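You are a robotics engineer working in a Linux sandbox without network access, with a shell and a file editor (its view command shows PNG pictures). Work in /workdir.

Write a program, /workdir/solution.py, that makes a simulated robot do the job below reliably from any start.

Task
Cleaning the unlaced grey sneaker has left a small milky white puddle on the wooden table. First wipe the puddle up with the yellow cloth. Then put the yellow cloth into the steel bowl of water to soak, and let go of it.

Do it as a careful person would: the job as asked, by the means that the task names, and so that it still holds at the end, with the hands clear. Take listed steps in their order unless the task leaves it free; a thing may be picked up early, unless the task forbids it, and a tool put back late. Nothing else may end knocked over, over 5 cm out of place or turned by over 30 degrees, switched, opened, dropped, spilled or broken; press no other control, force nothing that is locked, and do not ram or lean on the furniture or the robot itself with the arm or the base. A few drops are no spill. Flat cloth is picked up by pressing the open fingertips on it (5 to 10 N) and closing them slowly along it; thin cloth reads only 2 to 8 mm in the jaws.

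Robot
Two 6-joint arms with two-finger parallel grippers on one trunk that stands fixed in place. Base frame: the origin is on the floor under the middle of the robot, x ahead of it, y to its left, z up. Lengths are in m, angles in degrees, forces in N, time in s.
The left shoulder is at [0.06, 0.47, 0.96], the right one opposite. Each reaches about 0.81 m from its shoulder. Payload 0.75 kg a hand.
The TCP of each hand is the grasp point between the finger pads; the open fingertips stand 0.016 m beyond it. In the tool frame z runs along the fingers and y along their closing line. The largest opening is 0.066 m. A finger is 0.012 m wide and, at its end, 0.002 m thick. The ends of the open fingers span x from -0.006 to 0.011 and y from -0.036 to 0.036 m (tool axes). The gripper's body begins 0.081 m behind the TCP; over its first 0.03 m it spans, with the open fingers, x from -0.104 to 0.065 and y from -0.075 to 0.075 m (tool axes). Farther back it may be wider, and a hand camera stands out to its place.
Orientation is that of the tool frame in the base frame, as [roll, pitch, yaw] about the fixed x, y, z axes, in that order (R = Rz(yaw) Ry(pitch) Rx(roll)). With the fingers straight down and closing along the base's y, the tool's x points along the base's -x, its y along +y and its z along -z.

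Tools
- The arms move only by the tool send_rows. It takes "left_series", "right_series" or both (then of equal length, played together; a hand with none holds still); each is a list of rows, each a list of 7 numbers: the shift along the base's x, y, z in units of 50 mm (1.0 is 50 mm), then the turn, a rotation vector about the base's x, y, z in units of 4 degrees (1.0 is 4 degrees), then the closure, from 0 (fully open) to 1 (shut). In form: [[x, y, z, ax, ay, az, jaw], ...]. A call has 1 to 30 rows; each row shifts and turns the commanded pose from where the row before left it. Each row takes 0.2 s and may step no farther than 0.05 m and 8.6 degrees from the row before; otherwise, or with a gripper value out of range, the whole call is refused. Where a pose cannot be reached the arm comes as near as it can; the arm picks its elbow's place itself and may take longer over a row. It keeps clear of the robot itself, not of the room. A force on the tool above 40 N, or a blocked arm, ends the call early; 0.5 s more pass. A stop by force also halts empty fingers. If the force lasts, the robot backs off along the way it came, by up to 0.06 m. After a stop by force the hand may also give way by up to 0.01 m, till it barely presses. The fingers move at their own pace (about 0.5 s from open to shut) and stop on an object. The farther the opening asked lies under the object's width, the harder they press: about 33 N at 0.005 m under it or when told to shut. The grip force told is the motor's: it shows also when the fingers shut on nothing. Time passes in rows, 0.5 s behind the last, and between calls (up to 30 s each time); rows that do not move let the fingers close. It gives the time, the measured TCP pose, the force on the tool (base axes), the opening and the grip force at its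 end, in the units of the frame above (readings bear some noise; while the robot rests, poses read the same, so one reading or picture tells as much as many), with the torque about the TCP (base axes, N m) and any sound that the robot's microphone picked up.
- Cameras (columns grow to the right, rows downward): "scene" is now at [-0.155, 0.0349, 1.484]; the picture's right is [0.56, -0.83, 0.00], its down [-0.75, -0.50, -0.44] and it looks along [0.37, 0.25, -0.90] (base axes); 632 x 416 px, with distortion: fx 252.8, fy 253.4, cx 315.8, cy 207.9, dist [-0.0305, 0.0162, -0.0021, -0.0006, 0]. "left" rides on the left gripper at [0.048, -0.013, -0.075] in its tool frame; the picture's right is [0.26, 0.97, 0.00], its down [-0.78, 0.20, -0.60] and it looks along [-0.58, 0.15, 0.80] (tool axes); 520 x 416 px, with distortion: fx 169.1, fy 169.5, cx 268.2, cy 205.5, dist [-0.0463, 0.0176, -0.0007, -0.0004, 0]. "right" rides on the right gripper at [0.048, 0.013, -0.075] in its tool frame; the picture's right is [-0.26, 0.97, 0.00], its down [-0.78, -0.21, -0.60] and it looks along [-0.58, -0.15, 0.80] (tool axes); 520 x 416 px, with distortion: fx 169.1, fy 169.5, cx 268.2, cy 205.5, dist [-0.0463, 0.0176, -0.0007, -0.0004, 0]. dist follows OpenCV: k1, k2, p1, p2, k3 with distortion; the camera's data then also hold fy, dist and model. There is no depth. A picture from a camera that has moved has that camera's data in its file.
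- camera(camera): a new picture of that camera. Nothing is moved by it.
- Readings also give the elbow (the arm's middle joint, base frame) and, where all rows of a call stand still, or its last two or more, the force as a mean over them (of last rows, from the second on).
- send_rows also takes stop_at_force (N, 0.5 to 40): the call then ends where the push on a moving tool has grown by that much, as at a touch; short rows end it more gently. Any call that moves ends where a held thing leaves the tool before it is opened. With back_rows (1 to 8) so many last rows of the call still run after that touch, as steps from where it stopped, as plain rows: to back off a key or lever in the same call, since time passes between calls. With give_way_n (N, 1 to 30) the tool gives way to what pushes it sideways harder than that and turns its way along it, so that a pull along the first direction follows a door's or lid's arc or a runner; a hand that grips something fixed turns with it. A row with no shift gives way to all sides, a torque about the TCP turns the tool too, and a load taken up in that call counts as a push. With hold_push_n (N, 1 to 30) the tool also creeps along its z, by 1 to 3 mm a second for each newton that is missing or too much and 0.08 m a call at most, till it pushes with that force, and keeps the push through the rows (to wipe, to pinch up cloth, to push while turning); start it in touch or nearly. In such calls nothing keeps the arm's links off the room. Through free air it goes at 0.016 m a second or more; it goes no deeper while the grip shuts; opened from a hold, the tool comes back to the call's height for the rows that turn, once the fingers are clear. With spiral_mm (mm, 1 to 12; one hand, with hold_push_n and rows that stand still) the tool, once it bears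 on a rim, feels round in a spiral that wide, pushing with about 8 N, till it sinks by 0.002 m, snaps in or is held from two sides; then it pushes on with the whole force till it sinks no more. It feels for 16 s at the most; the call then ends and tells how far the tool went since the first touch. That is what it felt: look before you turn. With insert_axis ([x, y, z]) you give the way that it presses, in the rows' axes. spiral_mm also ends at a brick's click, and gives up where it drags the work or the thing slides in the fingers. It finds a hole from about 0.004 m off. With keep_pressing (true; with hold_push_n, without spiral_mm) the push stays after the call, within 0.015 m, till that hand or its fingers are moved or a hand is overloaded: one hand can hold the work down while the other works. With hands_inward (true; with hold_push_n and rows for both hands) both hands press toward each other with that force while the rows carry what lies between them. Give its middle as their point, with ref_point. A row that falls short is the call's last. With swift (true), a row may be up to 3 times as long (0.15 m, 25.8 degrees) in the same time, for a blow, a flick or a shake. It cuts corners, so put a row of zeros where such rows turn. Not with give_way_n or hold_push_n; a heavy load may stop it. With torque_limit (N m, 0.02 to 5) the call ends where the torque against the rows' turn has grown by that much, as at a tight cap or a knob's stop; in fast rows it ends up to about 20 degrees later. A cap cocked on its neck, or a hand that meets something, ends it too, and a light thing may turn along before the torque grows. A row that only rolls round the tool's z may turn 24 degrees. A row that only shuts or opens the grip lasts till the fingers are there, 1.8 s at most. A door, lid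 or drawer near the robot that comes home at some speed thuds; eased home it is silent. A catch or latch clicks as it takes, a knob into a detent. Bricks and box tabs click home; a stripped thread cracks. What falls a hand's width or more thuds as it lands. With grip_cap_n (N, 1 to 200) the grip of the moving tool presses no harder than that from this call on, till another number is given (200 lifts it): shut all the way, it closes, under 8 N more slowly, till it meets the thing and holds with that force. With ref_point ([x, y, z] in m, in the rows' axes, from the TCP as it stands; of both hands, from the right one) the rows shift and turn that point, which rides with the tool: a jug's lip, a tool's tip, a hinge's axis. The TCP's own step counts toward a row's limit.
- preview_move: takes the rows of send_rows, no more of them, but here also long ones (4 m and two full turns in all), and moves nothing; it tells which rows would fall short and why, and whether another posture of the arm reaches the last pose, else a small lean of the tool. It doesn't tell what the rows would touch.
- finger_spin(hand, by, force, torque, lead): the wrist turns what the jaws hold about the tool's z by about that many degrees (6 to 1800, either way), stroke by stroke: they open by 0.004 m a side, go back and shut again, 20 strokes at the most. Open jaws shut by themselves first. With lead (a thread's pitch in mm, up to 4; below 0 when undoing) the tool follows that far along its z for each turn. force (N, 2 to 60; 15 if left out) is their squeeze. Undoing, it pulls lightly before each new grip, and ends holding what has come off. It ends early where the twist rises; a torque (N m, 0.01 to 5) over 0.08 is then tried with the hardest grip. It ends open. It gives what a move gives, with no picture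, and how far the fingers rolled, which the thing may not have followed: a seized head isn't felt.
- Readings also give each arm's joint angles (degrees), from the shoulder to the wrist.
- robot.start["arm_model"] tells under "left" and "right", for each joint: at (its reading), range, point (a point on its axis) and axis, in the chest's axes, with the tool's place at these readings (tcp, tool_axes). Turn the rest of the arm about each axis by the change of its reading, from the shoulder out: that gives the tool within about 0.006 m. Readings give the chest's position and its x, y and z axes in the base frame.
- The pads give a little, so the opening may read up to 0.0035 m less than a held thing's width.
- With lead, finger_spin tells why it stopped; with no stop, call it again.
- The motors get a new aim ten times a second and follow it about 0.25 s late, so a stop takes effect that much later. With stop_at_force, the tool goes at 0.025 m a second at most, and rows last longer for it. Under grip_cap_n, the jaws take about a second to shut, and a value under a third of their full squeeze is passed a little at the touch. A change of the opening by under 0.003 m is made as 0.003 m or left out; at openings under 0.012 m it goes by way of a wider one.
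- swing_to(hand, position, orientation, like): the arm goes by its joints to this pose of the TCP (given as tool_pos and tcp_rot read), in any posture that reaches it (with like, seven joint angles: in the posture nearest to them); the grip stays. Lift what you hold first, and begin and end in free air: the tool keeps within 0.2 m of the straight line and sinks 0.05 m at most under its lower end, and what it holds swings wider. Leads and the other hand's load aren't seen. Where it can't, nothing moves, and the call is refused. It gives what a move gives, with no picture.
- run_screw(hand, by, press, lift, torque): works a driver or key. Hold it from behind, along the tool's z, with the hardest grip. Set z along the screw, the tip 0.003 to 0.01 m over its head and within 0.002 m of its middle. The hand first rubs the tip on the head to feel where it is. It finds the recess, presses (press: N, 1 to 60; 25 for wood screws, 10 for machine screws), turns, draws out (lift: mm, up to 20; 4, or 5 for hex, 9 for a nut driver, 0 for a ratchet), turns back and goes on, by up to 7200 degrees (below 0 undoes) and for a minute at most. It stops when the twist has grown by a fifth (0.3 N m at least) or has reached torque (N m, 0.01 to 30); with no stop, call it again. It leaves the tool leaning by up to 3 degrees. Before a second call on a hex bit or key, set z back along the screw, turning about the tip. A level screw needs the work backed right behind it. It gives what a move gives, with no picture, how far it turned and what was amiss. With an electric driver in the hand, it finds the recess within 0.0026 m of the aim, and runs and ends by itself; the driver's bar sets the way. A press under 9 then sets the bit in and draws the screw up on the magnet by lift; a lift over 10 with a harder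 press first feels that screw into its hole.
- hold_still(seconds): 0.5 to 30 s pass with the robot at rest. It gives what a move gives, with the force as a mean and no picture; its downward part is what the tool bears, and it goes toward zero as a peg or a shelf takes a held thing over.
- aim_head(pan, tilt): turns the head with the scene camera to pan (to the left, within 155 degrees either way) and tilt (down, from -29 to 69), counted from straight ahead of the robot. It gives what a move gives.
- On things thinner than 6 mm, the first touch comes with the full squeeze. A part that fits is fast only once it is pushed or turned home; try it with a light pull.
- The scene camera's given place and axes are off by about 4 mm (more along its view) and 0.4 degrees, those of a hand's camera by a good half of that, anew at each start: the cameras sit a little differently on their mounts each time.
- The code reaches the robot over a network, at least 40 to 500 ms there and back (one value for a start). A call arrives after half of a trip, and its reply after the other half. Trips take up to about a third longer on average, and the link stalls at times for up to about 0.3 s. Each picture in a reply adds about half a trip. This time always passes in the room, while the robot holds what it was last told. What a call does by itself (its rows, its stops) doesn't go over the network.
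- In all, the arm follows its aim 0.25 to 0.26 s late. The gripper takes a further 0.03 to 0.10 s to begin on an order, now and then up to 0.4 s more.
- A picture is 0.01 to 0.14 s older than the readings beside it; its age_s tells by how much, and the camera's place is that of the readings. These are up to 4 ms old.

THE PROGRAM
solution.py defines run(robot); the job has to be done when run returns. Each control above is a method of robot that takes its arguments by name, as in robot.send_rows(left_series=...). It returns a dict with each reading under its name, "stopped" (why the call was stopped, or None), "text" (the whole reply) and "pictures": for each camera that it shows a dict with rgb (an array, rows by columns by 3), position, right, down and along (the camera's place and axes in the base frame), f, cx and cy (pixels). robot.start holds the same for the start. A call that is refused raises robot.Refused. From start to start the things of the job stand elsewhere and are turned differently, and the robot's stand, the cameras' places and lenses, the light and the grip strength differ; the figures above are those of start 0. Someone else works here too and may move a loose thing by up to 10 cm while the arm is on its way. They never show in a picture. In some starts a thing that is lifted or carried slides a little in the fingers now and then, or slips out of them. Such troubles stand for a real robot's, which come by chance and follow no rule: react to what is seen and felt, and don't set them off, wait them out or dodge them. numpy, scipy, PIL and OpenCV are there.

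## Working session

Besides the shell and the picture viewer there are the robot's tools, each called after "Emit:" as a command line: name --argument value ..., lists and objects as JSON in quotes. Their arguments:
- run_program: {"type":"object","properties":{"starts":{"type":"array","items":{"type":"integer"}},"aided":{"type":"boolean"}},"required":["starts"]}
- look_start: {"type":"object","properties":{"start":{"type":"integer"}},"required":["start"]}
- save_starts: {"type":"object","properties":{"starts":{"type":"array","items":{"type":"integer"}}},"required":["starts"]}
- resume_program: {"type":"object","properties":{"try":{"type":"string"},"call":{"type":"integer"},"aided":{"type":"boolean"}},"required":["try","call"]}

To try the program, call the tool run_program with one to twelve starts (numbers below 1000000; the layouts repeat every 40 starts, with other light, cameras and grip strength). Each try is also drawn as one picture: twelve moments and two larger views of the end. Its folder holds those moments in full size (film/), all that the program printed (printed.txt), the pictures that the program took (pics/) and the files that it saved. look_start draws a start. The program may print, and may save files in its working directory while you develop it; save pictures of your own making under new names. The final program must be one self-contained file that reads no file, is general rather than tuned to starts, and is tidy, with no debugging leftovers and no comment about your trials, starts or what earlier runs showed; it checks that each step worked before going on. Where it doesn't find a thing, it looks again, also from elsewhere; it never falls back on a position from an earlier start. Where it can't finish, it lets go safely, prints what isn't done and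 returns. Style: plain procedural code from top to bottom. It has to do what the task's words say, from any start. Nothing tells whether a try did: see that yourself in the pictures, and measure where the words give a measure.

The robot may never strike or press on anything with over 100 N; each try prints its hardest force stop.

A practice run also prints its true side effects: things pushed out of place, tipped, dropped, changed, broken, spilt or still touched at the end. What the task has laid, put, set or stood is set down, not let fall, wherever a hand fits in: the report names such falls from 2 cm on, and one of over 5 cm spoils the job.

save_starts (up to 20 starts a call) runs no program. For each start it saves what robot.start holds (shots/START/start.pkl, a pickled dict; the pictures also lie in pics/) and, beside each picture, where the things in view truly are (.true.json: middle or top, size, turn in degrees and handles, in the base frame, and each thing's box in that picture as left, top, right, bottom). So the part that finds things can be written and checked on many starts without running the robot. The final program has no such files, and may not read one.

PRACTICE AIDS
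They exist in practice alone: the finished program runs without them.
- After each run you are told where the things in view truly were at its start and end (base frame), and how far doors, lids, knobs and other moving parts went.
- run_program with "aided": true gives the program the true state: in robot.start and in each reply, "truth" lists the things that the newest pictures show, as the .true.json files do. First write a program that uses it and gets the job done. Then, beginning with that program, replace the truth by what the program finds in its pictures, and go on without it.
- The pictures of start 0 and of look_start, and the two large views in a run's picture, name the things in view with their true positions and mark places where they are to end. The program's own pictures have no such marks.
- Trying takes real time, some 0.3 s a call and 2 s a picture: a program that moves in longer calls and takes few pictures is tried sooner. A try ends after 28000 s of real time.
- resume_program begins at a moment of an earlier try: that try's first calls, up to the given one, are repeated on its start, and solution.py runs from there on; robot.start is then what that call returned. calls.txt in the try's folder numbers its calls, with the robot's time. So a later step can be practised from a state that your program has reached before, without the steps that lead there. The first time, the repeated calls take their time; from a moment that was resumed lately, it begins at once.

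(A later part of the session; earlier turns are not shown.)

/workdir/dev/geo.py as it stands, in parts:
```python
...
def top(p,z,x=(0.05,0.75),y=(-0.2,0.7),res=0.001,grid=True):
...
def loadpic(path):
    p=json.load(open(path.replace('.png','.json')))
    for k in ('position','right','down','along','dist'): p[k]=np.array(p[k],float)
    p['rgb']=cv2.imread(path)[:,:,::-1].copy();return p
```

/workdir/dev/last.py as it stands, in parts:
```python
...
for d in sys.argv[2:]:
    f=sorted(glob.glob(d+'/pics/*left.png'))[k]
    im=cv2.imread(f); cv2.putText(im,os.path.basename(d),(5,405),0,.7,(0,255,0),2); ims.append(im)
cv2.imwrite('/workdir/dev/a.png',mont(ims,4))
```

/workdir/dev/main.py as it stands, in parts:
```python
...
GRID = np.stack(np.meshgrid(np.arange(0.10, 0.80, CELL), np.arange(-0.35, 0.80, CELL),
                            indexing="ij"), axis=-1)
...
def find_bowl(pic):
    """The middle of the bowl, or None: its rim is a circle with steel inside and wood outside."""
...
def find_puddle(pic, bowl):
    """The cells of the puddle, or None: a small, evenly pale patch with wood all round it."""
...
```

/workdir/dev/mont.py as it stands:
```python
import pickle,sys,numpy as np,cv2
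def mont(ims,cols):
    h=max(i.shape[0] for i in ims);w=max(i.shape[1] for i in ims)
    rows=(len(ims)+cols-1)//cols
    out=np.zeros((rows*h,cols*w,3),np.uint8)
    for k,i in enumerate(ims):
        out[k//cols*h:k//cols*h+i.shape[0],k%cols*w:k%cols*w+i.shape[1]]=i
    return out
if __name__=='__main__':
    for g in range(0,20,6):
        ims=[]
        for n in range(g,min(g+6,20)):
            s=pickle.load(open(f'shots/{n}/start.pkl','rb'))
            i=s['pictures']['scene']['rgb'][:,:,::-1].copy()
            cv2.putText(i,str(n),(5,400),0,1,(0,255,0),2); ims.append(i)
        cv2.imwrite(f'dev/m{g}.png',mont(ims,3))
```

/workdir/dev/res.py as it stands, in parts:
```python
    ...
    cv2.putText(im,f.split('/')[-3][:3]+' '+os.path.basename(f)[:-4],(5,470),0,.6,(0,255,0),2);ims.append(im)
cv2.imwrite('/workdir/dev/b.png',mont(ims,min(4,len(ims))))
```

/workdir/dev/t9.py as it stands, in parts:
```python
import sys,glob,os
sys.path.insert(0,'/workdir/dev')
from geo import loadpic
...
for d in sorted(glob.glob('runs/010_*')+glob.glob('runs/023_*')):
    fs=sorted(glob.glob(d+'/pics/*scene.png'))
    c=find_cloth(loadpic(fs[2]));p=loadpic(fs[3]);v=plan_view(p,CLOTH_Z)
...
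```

Emit:
run_program --starts '[20,21,22,23,24,25,26,27,28,29,30,31]'

```text
start 20: the program ran to its end; ended at 75 s after 37 calls; force stops 0; side effects: none; picture: runs/031_start20/film.png
truly, at the start (base frame, m): microfibre cloth middle [0.423, 0.082, 0.768], its own corners [[0.283, 0.048, 0.753], [0.383, 0.041, 0.778], [0.528, 0.132, 0.764], [0.4, 0.154, 0.752]], 45% lying open; steel bowl middle [0.419, 0.356, 0.793], turned 135.0 degrees; unlaced sneaker middle [0.445, 0.63, 0.814], turned 45.0 degrees; horsehair brush middle [0.578, 0.479, 0.771], turned 1.0 degrees; shoelace middle [0.218, 0.691, 0.752]; wooden block brush middle [0.378, 0.793, 0.772], turned 43.0 degrees
truly, at the end (base frame, m): microfibre cloth middle [0.413, 0.343, 0.793], its own corners [[0.387, 0.353, 0.758], [0.393, 0.343, 0.763], [0.451, 0.394, 0.765], [0.361, 0.325, 0.795]], 17% lying open; steel bowl middle [0.419, 0.356, 0.793], turned 135.0 degrees; horsehair brush middle [0.578, 0.479, 0.771], turned 1.0 degrees; microfibre cloth middle [0.648, 0.299, 0.762], its own corners [[0.638, 0.213, 0.757], [0.613, 0.352, 0.768], [0.715, 0.398, 0.752], [0.569, 0.345, 0.768]], 44% lying open; unlaced sneaker middle [0.445, 0.63, 0.814], turned 45.0 degrees; shoe stacker middle [0.697, 0.139, 0.824], turned -47.0 degrees; laced sneaker middle [0.69, 0.133, 0.805], turned 51.0 degrees
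Done: the puddle is wiped up and the cloth is soaking in the bowl.

start 21: the program ran to its end; ended at 72 s after 37 calls; force stops 0; side effects: none; picture: runs/031_start21/film.png
truly, at the start (base frame, m): microfibre cloth middle [0.352, 0.082, 0.768], its own corners [[0.213, 0.048, 0.753], [0.313, 0.041, 0.778], [0.458, 0.132, 0.764], [0.329, 0.154, 0.752]], 45% lying open; steel bowl middle [0.344, 0.354, 0.793], turned -38.0 degrees; horsehair brush middle [0.508, 0.479, 0.771], turned 1.0 degrees; unlaced sneaker middle [0.375, 0.63, 0.814], turned 45.0 degrees; microfibre cloth middle [0.578, 0.299, 0.762], its own corners [[0.567, 0.213, 0.757], [0.542, 0.352, 0.768], [0.644, 0.398, 0.752], [0.498, 0.345, 0.768]], 44% lying open
truly, at the end (base frame, m): microfibre cloth middle [0.34, 0.352, 0.791], its own corners [[0.31, 0.36, 0.759], [0.318, 0.291, 0.815], [0.37, 0.396, 0.767], [0.304, 0.327, 0.764]], 19% lying open; steel bowl middle [0.344, 0.354, 0.793], turned -38.0 degrees; horsehair brush middle [0.508, 0.479, 0.771], turned 1.0 degrees; microfibre cloth middle [0.578, 0.299, 0.762], its own corners [[0.567, 0.213, 0.757], [0.542, 0.352, 0.768], [0.644, 0.398, 0.752], [0.498, 0.345, 0.768]], 44% lying open; unlaced sneaker middle [0.375, 0.63, 0.814], turned 45.0 degrees; shoe stacker middle [0.626, 0.139, 0.824], turned -47.0 degrees; laced sneaker middle [0.619, 0.133, 0.805], turned 51.0 degrees
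Done: the puddle is wiped up and the cloth is soaking in the bowl.

start 22: the program ran to its end; ended at 77 s after 37 calls; force stops 0; side effects: none; picture: runs/031_start22/film.png
truly, at the start (base frame, m): microfibre cloth middle [0.388, 0.047, 0.768], its own corners [[0.248, 0.012, 0.753], [0.348, 0.005, 0.778], [0.493, 0.097, 0.764], [0.365, 0.119, 0.752]], 45% lying open; steel bowl middle [0.411, 0.334, 0.793], turned -135.0 degrees; unlaced sneaker middle [0.41, 0.594, 0.814], turned 45.0 degrees; horsehair brush middle [0.543, 0.444, 0.771], turned 1.0 degrees; shoelace middle [0.183, 0.656, 0.752]; bottle cap middle [0.686, 0.659, 0.931], turned -57.0 degrees
truly, at the end (base frame, m): microfibre cloth middle [0.408, 0.324, 0.792], its own corners [[0.386, 0.337, 0.756], [0.397, 0.315, 0.764], [0.43, 0.361, 0.775], [0.38, 0.305, 0.773]], 18% lying open; steel bowl middle [0.411, 0.334, 0.793], turned -135.0 degrees; horsehair brush middle [0.543, 0.444, 0.771], turned 1.0 degrees; microfibre cloth middle [0.613, 0.264, 0.762], its own corners [[0.603, 0.178, 0.757], [0.578, 0.317, 0.768], [0.679, 0.362, 0.752], [0.534, 0.31, 0.768]], 44% lying open; unlaced sneaker middle [0.41, 0.594, 0.814], turned 45.0 degrees; shoe stacker middle [0.662, 0.104, 0.824], turned -47.0 degrees; laced sneaker middle [0.654, 0.098, 0.805], turned 51.0 degrees; shoe stacker middle [0.789, 0.426, 0.824], turned -44.0 degrees; bottle cap middle [0.686, 0.659, 0.931], turned -57.0 degrees
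Done: the puddle is wiped up and the cloth is soaking in the bowl.

start 23: the program ran to its end; ended at 81 s after 39 calls; force stops 0; side effects: none; picture: runs/031_start23/film.png
truly, at the start (base frame, m): microfibre cloth middle [0.352, 0.082, 0.768], its own corners [[0.213, 0.048, 0.753], [0.313, 0.041, 0.778], [0.458, 0.132, 0.764], [0.329, 0.154, 0.752]], 45% lying open; steel bowl middle [0.36, 0.367, 0.793], turned 129.0 degrees; shoe stacker middle [0.626, 0.139, 0.824], turned -47.0 degrees; horsehair brush middle [0.508, 0.479, 0.771], turned 1.0 degrees; laced sneaker middle [0.619, 0.133, 0.805], turned 51.0 degrees; unlaced sneaker middle [0.375, 0.63, 0.814], turned 45.0 degrees; microfibre cloth middle [0.578, 0.299, 0.762], its own corners [[0.567, 0.213, 0.757], [0.542, 0.352, 0.768], [0.644, 0.398, 0.752], [0.498, 0.345, 0.768]], 44% lying open
truly, at the end (base frame, m): microfibre cloth middle [0.353, 0.358, 0.792], its own corners [[0.347, 0.367, 0.76], [0.329, 0.35, 0.783], [0.391, 0.379, 0.755], [0.312, 0.322, 0.784]], 19% lying open; steel bowl middle [0.36, 0.367, 0.793], turned 129.0 degrees; horsehair brush middle [0.508, 0.479, 0.771], turned 1.0 degrees; unlaced sneaker middle [0.375, 0.63, 0.814], turned 45.0 degrees; microfibre cloth middle [0.578, 0.299, 0.762], its own corners [[0.567, 0.213, 0.757], [0.542, 0.352, 0.768], [0.644, 0.398, 0.752], [0.498, 0.345, 0.768]], 44% lying open; shoe stacker middle [0.626, 0.139, 0.824], turned -47.0 degrees; bottle cap middle [0.651, 0.694, 0.931], turned -57.0 degrees; laced sneaker middle [0.619, 0.133, 0.805], turned 51.0 degrees; shoe stacker middle [0.754, 0.462, 0.824], turned -44.0 degrees
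Done: the puddle is wiped up and the cloth is soaking in the bowl.

start 24: the program ran to its end; ended at 77 s after 38 calls; force stops 0; side effects: none; picture: runs/031_start24/film.png
truly, at the start (base frame, m): microfibre cloth middle [0.388, 0.047, 0.768], its own corners [[0.248, 0.012, 0.753], [0.348, 0.005, 0.778], [0.493, 0.097, 0.764], [0.365, 0.119, 0.752]], 45% lying open; steel bowl middle [0.412, 0.349, 0.793], turned 132.0 degrees; unlaced sneaker middle [0.41, 0.594, 0.814], turned 45.0 degrees; horsehair brush middle [0.543, 0.444, 0.771], turned 1.0 degrees; bottle cap middle [0.686, 0.659, 0.931], turned -57.0 degrees; shoe stacker middle [0.662, 0.104, 0.824], turned -47.0 degrees; laced sneaker middle [0.654, 0.098, 0.805], turned 51.0 degrees
truly, at the end (base frame, m): microfibre cloth middle [0.412, 0.34, 0.791], its own corners [[0.376, 0.349, 0.76], [0.402, 0.298, 0.768], [0.427, 0.397, 0.765], [0.365, 0.324, 0.77]], 20% lying open; steel bowl middle [0.412, 0.349, 0.793], turned 132.0 degrees; horsehair brush middle [0.543, 0.444, 0.771], turned 1.0 degrees; unlaced sneaker middle [0.41, 0.594, 0.814], turned 45.0 degrees; microfibre cloth middle [0.613, 0.264, 0.762], its own corners [[0.603, 0.178, 0.757], [0.578, 0.317, 0.768], [0.679, 0.362, 0.752], [0.534, 0.31, 0.768]], 44% lying open; shoe stacker middle [0.662, 0.104, 0.824], turned -47.0 degrees; bottle cap middle [0.686, 0.659, 0.931], turned -57.0 degrees; shoe stacker middle [0.789, 0.426, 0.824], turned -44.0 degrees; laced sneaker middle [0.654, 0.098, 0.805], turned 51.0 degrees
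Done: the puddle is wiped up and the cloth is soaking in the bowl.

start 25: the program ran to its end; ended at 72 s after 38 calls; force stops 0; side effects: none; picture: runs/031_start25/film.png
truly, at the start (base frame, m): microfibre cloth middle [0.423, 0.012, 0.768], its own corners [[0.283, -0.023, 0.753], [0.383, -0.03, 0.778], [0.528, 0.062, 0.764], [0.4, 0.084, 0.752]], 45% lying open; steel bowl middle [0.414, 0.282, 0.793], turned 142.0 degrees; shoe stacker middle [0.697, 0.069, 0.824], turned -46.0 degrees
truly, at the end (base frame, m): microfibre cloth middle [0.403, 0.265, 0.793], its own corners [[0.419, 0.248, 0.756], [0.391, 0.306, 0.759], [0.468, 0.298, 0.772], [0.359, 0.242, 0.787]], 19% lying open; steel bowl middle [0.414, 0.282, 0.793], turned 142.0 degrees; horsehair brush middle [0.578, 0.409, 0.771], turned 1.0 degrees; microfibre cloth middle [0.648, 0.229, 0.762], its own corners [[0.638, 0.143, 0.757], [0.613, 0.282, 0.768], [0.715, 0.327, 0.752], [0.569, 0.274, 0.768]], 44% lying open; unlaced sneaker middle [0.445, 0.559, 0.814], turned 45.0 degrees; shoe stacker middle [0.697, 0.069, 0.824], turned -46.0 degrees; laced sneaker middle [0.69, 0.063, 0.805], turned 51.0 degrees
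Done: the puddle is wiped up and the cloth is soaking in the bowl.

start 26: the program ran to its end; ended at 74 s after 38 calls; force stops 0; side effects: none; picture: runs/031_start26/film.png
truly, at the start (base frame, m): microfibre cloth middle [0.352, 0.082, 0.768], its own corners [[0.213, 0.048, 0.753], [0.313, 0.041, 0.778], [0.458, 0.132, 0.764], [0.329, 0.154, 0.752]], 45% lying open; steel bowl middle [0.36, 0.36, 0.793], turned -132.0 degrees; horsehair brush middle [0.508, 0.479, 0.771], turned 1.0 degrees; unlaced sneaker middle [0.375, 0.63, 0.814], turned 45.0 degrees
truly, at the end (base frame, m): microfibre cloth middle [0.356, 0.364, 0.788], its own corners [[0.348, 0.389, 0.756], [0.435, 0.347, 0.83], [0.379, 0.322, 0.76], [0.319, 0.32, 0.772]], 18% lying open; steel bowl middle [0.36, 0.36, 0.793], turned -132.0 degrees; horsehair brush middle [0.508, 0.479, 0.771], turned 1.0 degrees; microfibre cloth middle [0.578, 0.299, 0.762], its own corners [[0.567, 0.213, 0.757], [0.542, 0.352, 0.768], [0.644, 0.398, 0.752], [0.498, 0.345, 0.768]], 44% lying open; unlaced sneaker middle [0.375, 0.63, 0.814], turned 45.0 degrees; shoe stacker middle [0.626, 0.139, 0.824], turned -47.0 degrees; laced sneaker middle [0.619, 0.133, 0.805], turned 51.0 degrees
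Done: the puddle is wiped up and the cloth is soaking in the bowl.

start 27: the program ran to its end; ended at 91 s after 37 calls; force stops 0; side effects: none; picture: runs/031_start27/film.png
truly, at the start (base frame, m): microfibre cloth middle [0.388, 0.047, 0.768], its own corners [[0.248, 0.012, 0.753], [0.348, 0.005, 0.778], [0.493, 0.097, 0.764], [0.365, 0.119, 0.752]], 45% lying open; steel bowl middle [0.398, 0.333, 0.793], turned 46.0 degrees; unlaced sneaker middle [0.41, 0.594, 0.814], turned 45.0 degrees; horsehair brush middle [0.543, 0.444, 0.771], turned 1.0 degrees; shoelace middle [0.183, 0.656, 0.752]; wooden block brush middle [0.343, 0.757, 0.772], turned 43.0 degrees; bottle cap middle [0.686, 0.659, 0.931], turned -57.0 degrees; microfibre cloth middle [0.613, 0.264, 0.762], its own corners [[0.603, 0.178, 0.757], [0.578, 0.317, 0.768], [0.679, 0.362, 0.752], [0.534, 0.31, 0.768]], 44% lying open; shoe cleaner bottle middle [0.686, 0.659, 0.844], turned -57.0 degrees
truly, at the end (base frame, m): microfibre cloth middle [0.405, 0.328, 0.79], its own corners [[0.359, 0.339, 0.755], [0.392, 0.293, 0.777], [0.411, 0.352, 0.756], [0.344, 0.303, 0.787]], 17% lying open; steel bowl middle [0.398, 0.333, 0.793], turned 46.0 degrees; horsehair brush middle [0.543, 0.444, 0.771], turned 1.0 degrees; microfibre cloth middle [0.613, 0.264, 0.762], its own corners [[0.603, 0.178, 0.757], [0.578, 0.317, 0.768], [0.679, 0.362, 0.752], [0.534, 0.31, 0.768]], 44% lying open; unlaced sneaker middle [0.41, 0.594, 0.814], turned 45.0 degrees; shoe stacker middle [0.662, 0.104, 0.824], turned -47.0 degrees; laced sneaker middle [0.654, 0.098, 0.805], turned 51.0 degrees; shoe stacker middle [0.789, 0.426, 0.824], turned -44.0 degrees
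Done: the puddle is wiped up and the cloth is soaking in the bowl.

start 28: the program ran to its end; ended at 86 s after 38 calls; force stops 0; side effects: none; picture: runs/031_start28/film.png
truly, at the start (base frame, m): microfibre cloth middle [0.352, 0.082, 0.768], its own corners [[0.213, 0.048, 0.753], [0.313, 0.041, 0.778], [0.458, 0.132, 0.764], [0.329, 0.154, 0.752]], 45% lying open; steel bowl middle [0.337, 0.352, 0.793], turned 46.0 degrees; unlaced sneaker middle [0.375, 0.63, 0.814], turned 45.0 degrees; shoe stacker middle [0.626, 0.139, 0.824], turned -47.0 degrees; horsehair brush middle [0.508, 0.479, 0.771], turned 1.0 degrees; laced sneaker middle [0.619, 0.133, 0.805], turned 51.0 degrees; bottle cap middle [0.651, 0.694, 0.931], turned -57.0 degrees
truly, at the end (base frame, m): microfibre cloth middle [0.339, 0.347, 0.789], its own corners [[0.303, 0.345, 0.756], [0.336, 0.313, 0.756], [0.387, 0.384, 0.792], [0.311, 0.32, 0.758]], 18% lying open; steel bowl middle [0.337, 0.352, 0.793], turned 46.0 degrees; horsehair brush middle [0.508, 0.479, 0.771], turned 1.0 degrees; microfibre cloth middle [0.578, 0.299, 0.762], its own corners [[0.567, 0.213, 0.757], [0.542, 0.352, 0.768], [0.644, 0.398, 0.752], [0.498, 0.345, 0.768]], 44% lying open; unlaced sneaker middle [0.375, 0.63, 0.814], turned 45.0 degrees; shoe stacker middle [0.626, 0.139, 0.824], turned -47.0 degrees; laced sneaker middle [0.619, 0.133, 0.805], turned 51.0 degrees
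Done: the puddle is wiped up and the cloth is soaking in the bowl.

start 29: the program ran to its end; ended at 78 s after 38 calls; force stops 0; side effects: none; picture: runs/031_start29/film.png
truly, at the start (base frame, m): microfibre cloth middle [0.423, 0.011, 0.768], its own corners [[0.283, -0.023, 0.753], [0.383, -0.03, 0.778], [0.528, 0.062, 0.764], [0.4, 0.084, 0.752]], 45% lying open; steel bowl middle [0.419, 0.299, 0.793], turned 40.0 degrees; shoe stacker middle [0.697, 0.068, 0.824], turned -47.0 degrees
truly, at the end (base frame, m): microfibre cloth middle [0.414, 0.291, 0.792], its own corners [[0.417, 0.284, 0.756], [0.397, 0.284, 0.787], [0.413, 0.34, 0.759], [0.357, 0.284, 0.782]], 19% lying open; steel bowl middle [0.419, 0.299, 0.793], turned 40.0 degrees; horsehair brush middle [0.578, 0.409, 0.771], turned 1.0 degrees; unlaced sneaker middle [0.445, 0.559, 0.814], turned 45.0 degrees; microfibre cloth middle [0.648, 0.229, 0.762], its own corners [[0.638, 0.142, 0.757], [0.613, 0.281, 0.768], [0.715, 0.327, 0.752], [0.569, 0.274, 0.768]], 44% lying open; shoe stacker middle [0.697, 0.068, 0.824], turned -47.0 degrees
Done: the puddle is wiped up and the cloth is soaking in the bowl.

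start 30: the program ran to its end; ended at 83 s after 38 calls; force stops 0; side effects: none; picture: runs/031_start30/film.png
truly, at the start (base frame, m): microfibre cloth middle [0.352, 0.082, 0.768], its own corners [[0.213, 0.048, 0.753], [0.313, 0.041, 0.778], [0.458, 0.132, 0.764], [0.329, 0.154, 0.752]], 45% lying open; steel bowl middle [0.343, 0.357, 0.793], turned -128.0 degrees; shoe stacker middle [0.626, 0.139, 0.824], turned -47.0 degrees; horsehair brush middle [0.508, 0.479, 0.771], turned 1.0 degrees; unlaced sneaker middle [0.375, 0.63, 0.814], turned 45.0 degrees; laced sneaker middle [0.619, 0.133, 0.805], turned 51.0 degrees
truly, at the end (base frame, m): microfibre cloth middle [0.347, 0.351, 0.79], its own corners [[0.311, 0.385, 0.759], [0.309, 0.32, 0.766], [0.379, 0.414, 0.786], [0.296, 0.33, 0.791]], 19% lying open; steel bowl middle [0.343, 0.357, 0.793], turned -128.0 degrees; horsehair brush middle [0.508, 0.479, 0.771], turned 1.0 degrees; unlaced sneaker middle [0.375, 0.63, 0.814], turned 45.0 degrees; microfibre cloth middle [0.578, 0.299, 0.762], its own corners [[0.567, 0.213, 0.757], [0.542, 0.352, 0.768], [0.644, 0.398, 0.752], [0.498, 0.345, 0.768]], 44% lying open; shoe stacker middle [0.626, 0.139, 0.824], turned -47.0 degrees; laced sneaker middle [0.619, 0.133, 0.805], turned 51.0 degrees
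Done: the puddle is wiped up and the cloth is soaking in the bowl.

start 31: the program ran to its end; ended at 80 s after 38 calls; force stops 0; side effects: none; picture: runs/031_start31/film.png
truly, at the start (base frame, m): microfibre cloth middle [0.352, 0.082, 0.768], its own corners [[0.213, 0.048, 0.753], [0.313, 0.041, 0.778], [0.458, 0.132, 0.764], [0.329, 0.154, 0.752]], 45% lying open; steel bowl middle [0.341, 0.372, 0.793], turned -134.0 degrees; unlaced sneaker middle [0.375, 0.63, 0.814], turned 45.0 degrees; horsehair brush middle [0.508, 0.479, 0.771], turned 1.0 degrees; bottle cap middle [0.651, 0.694, 0.931], turned -57.0 degrees; microfibre cloth middle [0.578, 0.299, 0.762], its own corners [[0.567, 0.213, 0.757], [0.542, 0.352, 0.768], [0.644, 0.398, 0.752], [0.498, 0.345, 0.768]], 44% lying open; shoelace middle [0.147, 0.691, 0.752]; wooden block brush middle [0.308, 0.793, 0.772], turned 43.0 degrees
truly, at the end (base frame, m): microfibre cloth middle [0.35, 0.365, 0.791], its own corners [[0.313, 0.354, 0.756], [0.339, 0.309, 0.792], [0.354, 0.416, 0.763], [0.311, 0.326, 0.787]], 18% lying open; steel bowl middle [0.341, 0.372, 0.793], turned -134.0 degrees; horsehair brush middle [0.508, 0.479, 0.771], turned 1.0 degrees; unlaced sneaker middle [0.375, 0.63, 0.814], turned 45.0 degrees; microfibre cloth middle [0.578, 0.299, 0.762], its own corners [[0.567, 0.213, 0.757], [0.542, 0.352, 0.768], [0.644, 0.398, 0.752], [0.498, 0.345, 0.768]], 44% lying open; shoe stacker middle [0.626, 0.139, 0.824], turned -47.0 degrees
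Done: the puddle is wiped up and the cloth is soaking in the bowl.
```

```bash
cd /workdir && ls runs/031_start21/film && cat > dev/ver.py <<'E'
import sys,glob,os
sys.path.insert(0,'/workdir/dev')
from geo import *
from mont import mont
ims=[]
for d in sys.argv[1:]:
    fs=sorted(glob.glob(d+'/pics/*scene.png')); h=sorted(glob.glob(d+'/pics/*left.png'))[-1]
    t=[top(loadpic(f),0.75,x=(0.2,0.46),y=(0.1,0.33),res=0.0013,grid=False)[:200] for f in (fs[1],fs[-1])]
    t.append(cv2.resize(cv2.imread(h)[:260,110:420],(238,200)))
    im=np.hstack(t); cv2.putText(im,d.split('start')[1],(3,20),0,.7,(0,255,0),2); ims.append(cv2.copyMakeBorder(im,2,2,4,4,0))
cv2.imwrite('/workdir/dev/a.png',mont(ims,3))
E
python dev/ver.py runs/031_start*
```

```text
00_0s.png
01_1s.png
02_5s.png
03_24s.png
04_28s.png
05_37s.png
06_50s.png
07_54s.png
08_57s.png
09_66s.png
10_71s.png
11_72s.png
```

View /workdir/dev/a.png

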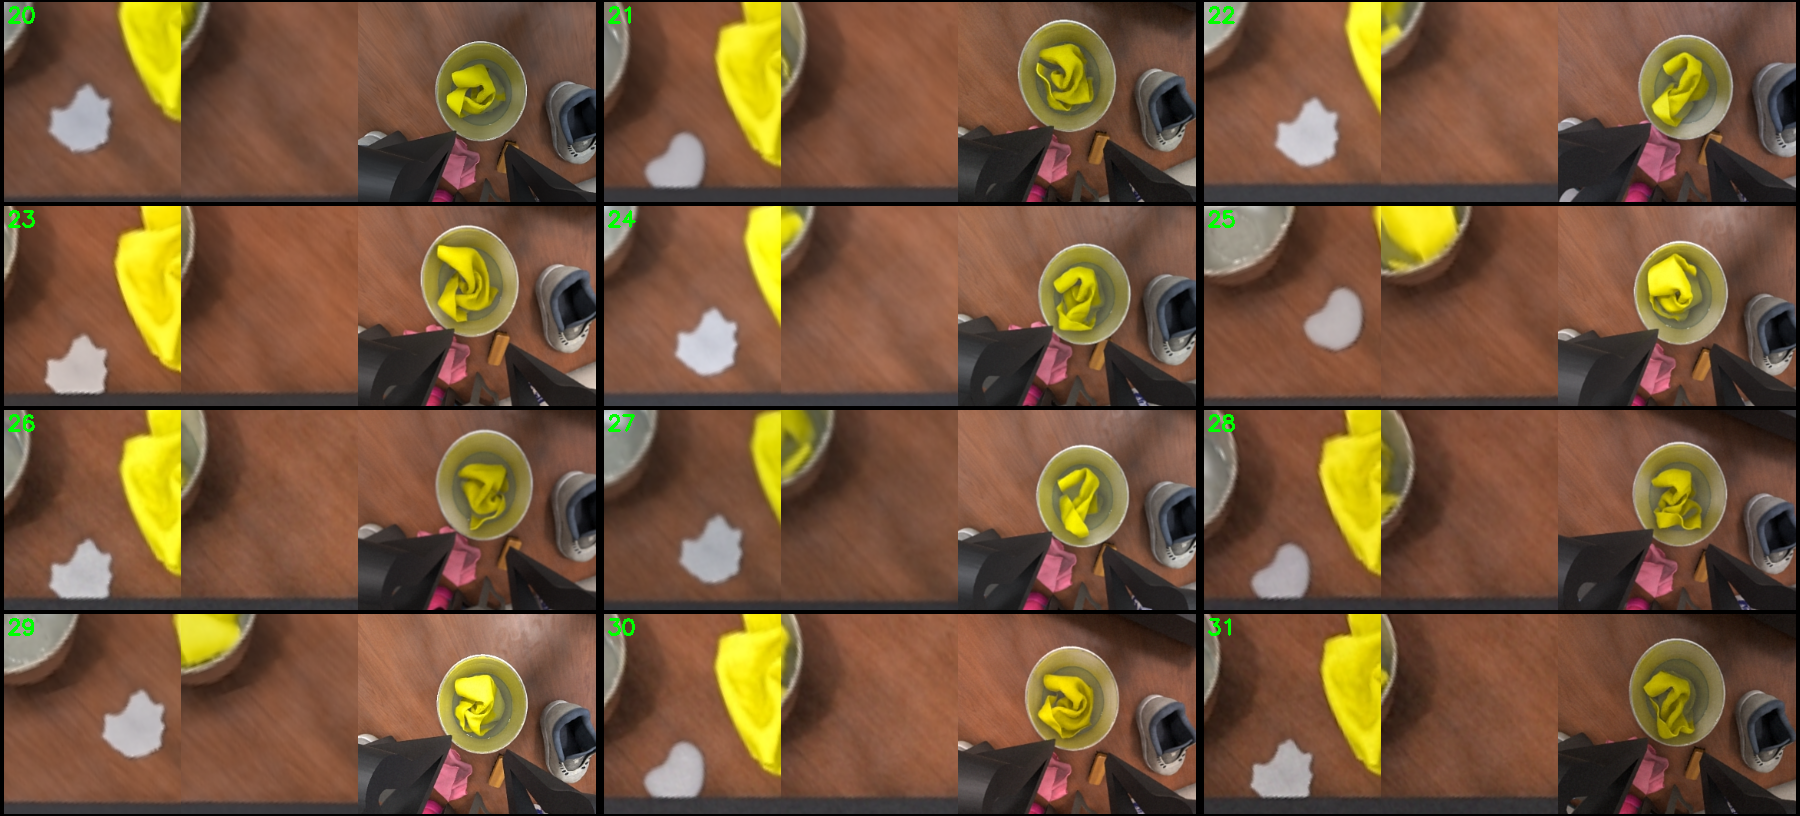

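View /workdir/runs/031_start21/film.png

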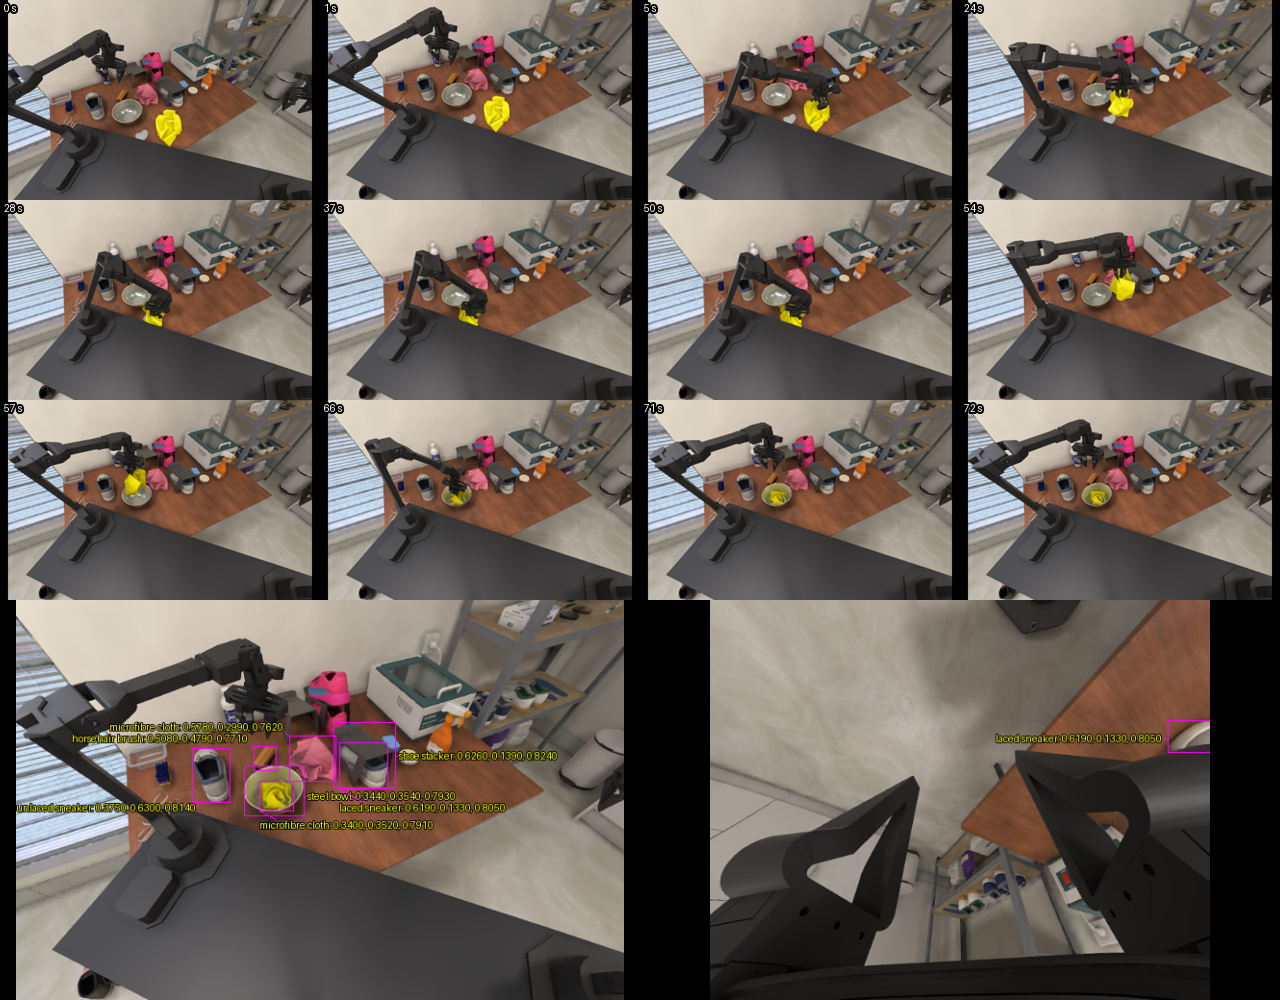

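Emit:
run_program --starts '[32,33,34,35,36,37,38,39]'

```text
start 32: the program ran to its end; ended at 78 s after 39 calls; force stops 0; side effects: none; picture: runs/032_start32/film.png
truly, at the start (base frame, m): microfibre cloth middle [0.352, 0.082, 0.768], its own corners [[0.213, 0.048, 0.753], [0.313, 0.041, 0.778], [0.458, 0.132, 0.764], [0.329, 0.154, 0.752]], 45% lying open; steel bowl middle [0.353, 0.37, 0.793], turned -141.0 degrees; unlaced sneaker middle [0.374, 0.63, 0.814], turned 45.0 degrees; horsehair brush middle [0.508, 0.48, 0.771], turned 1.0 degrees; shoe stacker middle [0.626, 0.139, 0.824], turned -46.0 degrees; shoelace middle [0.147, 0.691, 0.752]; laced sneaker middle [0.619, 0.134, 0.805], turned 51.0 degrees; bottle cap middle [0.65, 0.695, 0.931], turned -57.0 degrees; wooden block brush middle [0.307, 0.793, 0.772], turned 43.0 degrees
truly, at the end (base frame, m): microfibre cloth middle [0.346, 0.354, 0.793], its own corners [[0.346, 0.354, 0.758], [0.334, 0.368, 0.767], [0.395, 0.386, 0.761], [0.31, 0.323, 0.781]], 19% lying open; steel bowl middle [0.353, 0.37, 0.793], turned -141.0 degrees; horsehair brush middle [0.508, 0.48, 0.771], turned 1.0 degrees; unlaced sneaker middle [0.374, 0.63, 0.814], turned 45.0 degrees; microfibre cloth middle [0.578, 0.299, 0.762], its own corners [[0.567, 0.213, 0.757], [0.542, 0.352, 0.768], [0.644, 0.398, 0.752], [0.498, 0.345, 0.768]], 44% lying open; shoe stacker middle [0.626, 0.139, 0.824], turned -46.0 degrees; laced sneaker middle [0.619, 0.134, 0.805], turned 51.0 degrees
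Done: the puddle is wiped up and the cloth is soaking in the bowl.

start 33: the program ran to its end; ended at 82 s after 38 calls; force stops 0; side effects: none; picture: runs/032_start33/film.png
truly, at the start (base frame, m): microfibre cloth middle [0.423, 0.011, 0.768], its own corners [[0.283, -0.023, 0.753], [0.383, -0.03, 0.778], [0.528, 0.062, 0.764], [0.4, 0.084, 0.752]], 45% lying open; steel bowl middle [0.455, 0.309, 0.793], turned -44.0 degrees; unlaced sneaker middle [0.445, 0.559, 0.814], turned 45.0 degrees; horsehair brush middle [0.578, 0.409, 0.771], turned 1.0 degrees; shoe stacker middle [0.697, 0.068, 0.824], turned -47.0 degrees; microfibre cloth middle [0.648, 0.229, 0.762], its own corners [[0.638, 0.142, 0.757], [0.613, 0.281, 0.768], [0.715, 0.327, 0.752], [0.569, 0.274, 0.768]], 44% lying open; laced sneaker middle [0.69, 0.063, 0.805], turned 51.0 degrees; shoelace middle [0.218, 0.62, 0.752]
truly, at the end (base frame, m): microfibre cloth middle [0.452, 0.303, 0.794], its own corners [[0.426, 0.282, 0.757], [0.436, 0.274, 0.76], [0.492, 0.341, 0.773], [0.42, 0.268, 0.82]], 18% lying open; steel bowl middle [0.455, 0.309, 0.793], turned -44.0 degrees; horsehair brush middle [0.578, 0.409, 0.771], turned 1.0 degrees; microfibre cloth middle [0.648, 0.229, 0.762], its own corners [[0.638, 0.142, 0.757], [0.613, 0.281, 0.768], [0.715, 0.327, 0.752], [0.569, 0.274, 0.768]], 44% lying open; unlaced sneaker middle [0.445, 0.559, 0.814], turned 45.0 degrees; shoe stacker middle [0.697, 0.068, 0.824], turned -47.0 degrees; bottle cap middle [0.721, 0.624, 0.931], turned -57.0 degrees; shoe stacker middle [0.824, 0.391, 0.824], turned -44.0 degrees; laced sneaker middle [0.69, 0.063, 0.805], turned 51.0 degrees
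Done: the puddle is wiped up and the cloth is soaking in the bowl.

start 34: the program ran to its end; ended at 79 s after 37 calls; force stops 0; side effects: none; picture: runs/032_start34/film.png
truly, at the start (base frame, m): microfibre cloth middle [0.388, 0.047, 0.768], its own corners [[0.248, 0.012, 0.753], [0.348, 0.005, 0.778], [0.493, 0.097, 0.764], [0.365, 0.119, 0.752]], 45% lying open; steel bowl middle [0.386, 0.322, 0.793], turned 135.0 degrees; unlaced sneaker middle [0.41, 0.594, 0.814], turned 45.0 degrees; horsehair brush middle [0.543, 0.444, 0.771], turned 1.0 degrees; shoelace middle [0.183, 0.656, 0.752]
truly, at the end (base frame, m): microfibre cloth middle [0.387, 0.313, 0.792], its own corners [[0.368, 0.32, 0.764], [0.353, 0.3, 0.763], [0.431, 0.347, 0.766], [0.341, 0.283, 0.789]], 19% lying open; steel bowl middle [0.386, 0.322, 0.793], turned 135.0 degrees; horsehair brush middle [0.543, 0.444, 0.771], turned 1.0 degrees; microfibre cloth middle [0.613, 0.264, 0.762], its own corners [[0.603, 0.178, 0.757], [0.578, 0.317, 0.768], [0.679, 0.362, 0.752], [0.534, 0.31, 0.768]], 44% lying open; unlaced sneaker middle [0.41, 0.594, 0.814], turned 45.0 degrees; shoe stacker middle [0.662, 0.104, 0.824], turned -47.0 degrees; laced sneaker middle [0.654, 0.098, 0.805], turned 51.0 degrees
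Done: the puddle is wiped up and the cloth is soaking in the bowl.

start 35: the program ran to its end; ended at 93 s after 39 calls; force stops 0; side effects: none; picture: runs/032_start35/film.png
truly, at the start (base frame, m): microfibre cloth middle [0.352, 0.082, 0.768], its own corners [[0.213, 0.048, 0.753], [0.313, 0.041, 0.778], [0.458, 0.132, 0.764], [0.329, 0.154, 0.752]], 45% lying open; steel bowl middle [0.38, 0.383, 0.793], turned -43.0 degrees; shoe stacker middle [0.626, 0.139, 0.824], turned -46.0 degrees; horsehair brush middle [0.508, 0.48, 0.771], turned 1.0 degrees; unlaced sneaker middle [0.374, 0.63, 0.814], turned 45.0 degrees; laced sneaker middle [0.619, 0.134, 0.805], turned 51.0 degrees; microfibre cloth middle [0.578, 0.299, 0.762], its own corners [[0.567, 0.213, 0.757], [0.542, 0.352, 0.768], [0.644, 0.398, 0.752], [0.498, 0.345, 0.768]], 44% lying open
truly, at the end (base frame, m): microfibre cloth middle [0.367, 0.373, 0.79], its own corners [[0.368, 0.361, 0.756], [0.437, 0.371, 0.774], [0.412, 0.407, 0.756], [0.378, 0.348, 0.756]], 17% lying open; steel bowl middle [0.38, 0.383, 0.793], turned -43.0 degrees; horsehair brush middle [0.508, 0.48, 0.771], turned 1.0 degrees; microfibre cloth middle [0.578, 0.299, 0.762], its own corners [[0.567, 0.213, 0.757], [0.542, 0.352, 0.768], [0.644, 0.398, 0.752], [0.498, 0.345, 0.768]], 44% lying open; unlaced sneaker middle [0.374, 0.63, 0.814], turned 45.0 degrees; shoe stacker middle [0.626, 0.139, 0.824], turned -46.0 degrees; laced sneaker middle [0.619, 0.134, 0.805], turned 51.0 degrees; shoe stacker middle [0.753, 0.462, 0.824], turned -44.0 degrees; bottle cap middle [0.65, 0.695, 0.931], turned -57.0 degrees
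Done: the puddle is wiped up and the cloth is soaking in the bowl.

start 36: the program ran to its end; ended at 81 s after 37 calls; force stops 0; side effects: none; picture: runs/032_start36/film.png
truly, at the start (base frame, m): microfibre cloth middle [0.388, 0.047, 0.768], its own corners [[0.248, 0.012, 0.753], [0.348, 0.005, 0.778], [0.493, 0.097, 0.764], [0.365, 0.119, 0.752]], 45% lying open; steel bowl middle [0.393, 0.335, 0.793], turned 40.0 degrees; unlaced sneaker middle [0.41, 0.594, 0.814], turned 45.0 degrees; horsehair brush middle [0.543, 0.444, 0.771], turned 1.0 degrees; shoelace middle [0.183, 0.656, 0.752]
truly, at the end (base frame, m): microfibre cloth middle [0.395, 0.32, 0.792], its own corners [[0.374, 0.325, 0.758], [0.367, 0.303, 0.759], [0.436, 0.379, 0.778], [0.34, 0.304, 0.78]], 20% lying open; steel bowl middle [0.393, 0.335, 0.793], turned 40.0 degrees; horsehair brush middle [0.543, 0.444, 0.771], turned 1.0 degrees; unlaced sneaker middle [0.41, 0.594, 0.814], turned 45.0 degrees; microfibre cloth middle [0.613, 0.264, 0.762], its own corners [[0.603, 0.178, 0.757], [0.578, 0.317, 0.768], [0.679, 0.362, 0.752], [0.534, 0.31, 0.768]], 44% lying open; shoe stacker middle [0.662, 0.104, 0.824], turned -47.0 degrees; laced sneaker middle [0.654, 0.098, 0.805], turned 51.0 degrees
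Done: the puddle is wiped up and the cloth is soaking in the bowl.

start 37: the program ran to its end; ended at 87 s after 38 calls; force stops 0; side effects: none; picture: runs/032_start37/film.png
truly, at the start (base frame, m): microfibre cloth middle [0.388, 0.047, 0.768], its own corners [[0.248, 0.012, 0.753], [0.348, 0.005, 0.778], [0.493, 0.097, 0.764], [0.365, 0.119, 0.752]], 45% lying open; steel bowl middle [0.404, 0.342, 0.793], turned 141.0 degrees; shoe stacker middle [0.662, 0.104, 0.824], turned -46.0 degrees; laced sneaker middle [0.654, 0.098, 0.805], turned 51.0 degrees; unlaced sneaker middle [0.41, 0.594, 0.814], turned 45.0 degrees
truly, at the end (base frame, m): microfibre cloth middle [0.411, 0.335, 0.795], its own corners [[0.399, 0.337, 0.756], [0.414, 0.289, 0.768], [0.444, 0.37, 0.764], [0.362, 0.289, 0.828]], 20% lying open; steel bowl middle [0.404, 0.342, 0.793], turned 141.0 degrees; horsehair brush middle [0.543, 0.444, 0.771], turned 1.0 degrees; microfibre cloth middle [0.613, 0.264, 0.762], its own corners [[0.603, 0.178, 0.757], [0.577, 0.317, 0.768], [0.679, 0.362, 0.752], [0.534, 0.31, 0.768]], 44% lying open; unlaced sneaker middle [0.41, 0.594, 0.814], turned 45.0 degrees; shoe stacker middle [0.662, 0.104, 0.824], turned -46.0 degrees; bottle cap middle [0.686, 0.659, 0.931], turned -57.0 degrees; shoe stacker middle [0.789, 0.427, 0.824], turned -44.0 degrees; laced sneaker middle [0.654, 0.098, 0.805], turned 51.0 degrees
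Done: the puddle is wiped up and the cloth is soaking in the bowl.

start 38: the program ran to its end; ended at 71 s after 38 calls; force stops 0; side effects: none; picture: runs/032_start38/film.png
truly, at the start (base frame, m): microfibre cloth middle [0.352, 0.082, 0.768], its own corners [[0.213, 0.048, 0.753], [0.313, 0.041, 0.778], [0.458, 0.132, 0.764], [0.329, 0.154, 0.752]], 45% lying open; steel bowl middle [0.378, 0.381, 0.793], turned -137.0 degrees; shoe stacker middle [0.626, 0.139, 0.824], turned -47.0 degrees; laced sneaker middle [0.619, 0.133, 0.805], turned 51.0 degrees; horsehair brush middle [0.508, 0.479, 0.771], turned 1.0 degrees
truly, at the end (base frame, m): microfibre cloth middle [0.384, 0.381, 0.79], its own corners [[0.354, 0.391, 0.763], [0.454, 0.376, 0.832], [0.411, 0.384, 0.759], [0.362, 0.355, 0.759]], 16% lying open; steel bowl middle [0.378, 0.381, 0.793], turned -137.0 degrees; horsehair brush middle [0.508, 0.479, 0.771], turned 1.0 degrees; microfibre cloth middle [0.578, 0.299, 0.762], its own corners [[0.567, 0.213, 0.757], [0.542, 0.352, 0.768], [0.644, 0.398, 0.752], [0.498, 0.345, 0.768]], 44% lying open; unlaced sneaker middle [0.375, 0.63, 0.814], turned 45.0 degrees; shoe stacker middle [0.626, 0.139, 0.824], turned -47.0 degrees; bottle cap middle [0.651, 0.694, 0.931], turned -57.0 degrees; shoe stacker middle [0.754, 0.462, 0.824], turned -44.0 degrees; laced sneaker middle [0.619, 0.133, 0.805], turned 51.0 degrees
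Done: the puddle is wiped up and the cloth is soaking in the bowl.

start 39: the program ran to its end; ended at 77 s after 38 calls; force stops 0; side effects: none; picture: runs/032_start39/film.png
truly, at the start (base frame, m): microfibre cloth middle [0.352, 0.082, 0.768], its own corners [[0.213, 0.048, 0.753], [0.313, 0.041, 0.778], [0.458, 0.132, 0.764], [0.329, 0.154, 0.752]], 45% lying open; steel bowl middle [0.353, 0.374, 0.793], turned 43.0 degrees; horsehair brush middle [0.508, 0.479, 0.771], turned 1.0 degrees; unlaced sneaker middle [0.375, 0.63, 0.814], turned 45.0 degrees; microfibre cloth middle [0.578, 0.299, 0.762], its own corners [[0.567, 0.213, 0.757], [0.542, 0.352, 0.768], [0.644, 0.398, 0.752], [0.498, 0.345, 0.768]], 44% lying open; shoe stacker middle [0.626, 0.139, 0.824], turned -47.0 degrees; shoe stacker middle [0.754, 0.462, 0.824], turned -44.0 degrees; laced sneaker middle [0.619, 0.133, 0.805], turned 51.0 degrees; shoe cleaner bottle middle [0.651, 0.694, 0.844], turned -57.0 degrees
truly, at the end (base frame, m): microfibre cloth middle [0.342, 0.364, 0.79], its own corners [[0.34, 0.34, 0.756], [0.307, 0.378, 0.776], [0.385, 0.39, 0.756], [0.322, 0.347, 0.758]], 19% lying open; steel bowl middle [0.353, 0.374, 0.793], turned 43.0 degrees; horsehair brush middle [0.508, 0.479, 0.771], turned 1.0 degrees; unlaced sneaker middle [0.375, 0.63, 0.814], turned 45.0 degrees; microfibre cloth middle [0.578, 0.299, 0.762], its own corners [[0.567, 0.213, 0.757], [0.542, 0.352, 0.768], [0.644, 0.398, 0.752], [0.498, 0.345, 0.768]], 44% lying open; shoe stacker middle [0.626, 0.139, 0.824], turned -47.0 degrees
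Done: the puddle is wiped up and the cloth is soaking in the bowl.
```

```bash
cd /workdir && python dev/ver.py runs/032_start* && python - <<'E'
import sys,glob
sys.path.insert(0,'/workdir/dev')
from geo import *
from mont import mont
import main as M
ims=[]
for d in sorted(glob.glob('runs/031_*')+glob.glob('runs/032_*')):
    p=loadpic(sorted(glob.glob(d+'/pics/*scene.png'))[1]); b=M.find_bowl(p); pu=M.GRID[M.find_puddle(p,b)].mean(0)
    if pu[0]>0.272: continue
    h=loadpic(sorted(glob.glob(d+'/pics/*left.png'))[-1]); c=pu-[0.005,0]+1.3*(M.find_bowl(h)-b)
    im=top(h,0.75,x=(c[0]-.1,c[0]+.1),y=(c[1]-.1,c[1]+.1),res=0.0008,grid=False)
    cv2.circle(im,(125,125),62,(0,255,0),1); cv2.putText(im,d.split('start')[1],(3,20),0,.7,(0,255,0),2); ims.append(im)
cv2.imwrite('dev/b.png',mont(ims,5))
E
```

```text
(no output)
```

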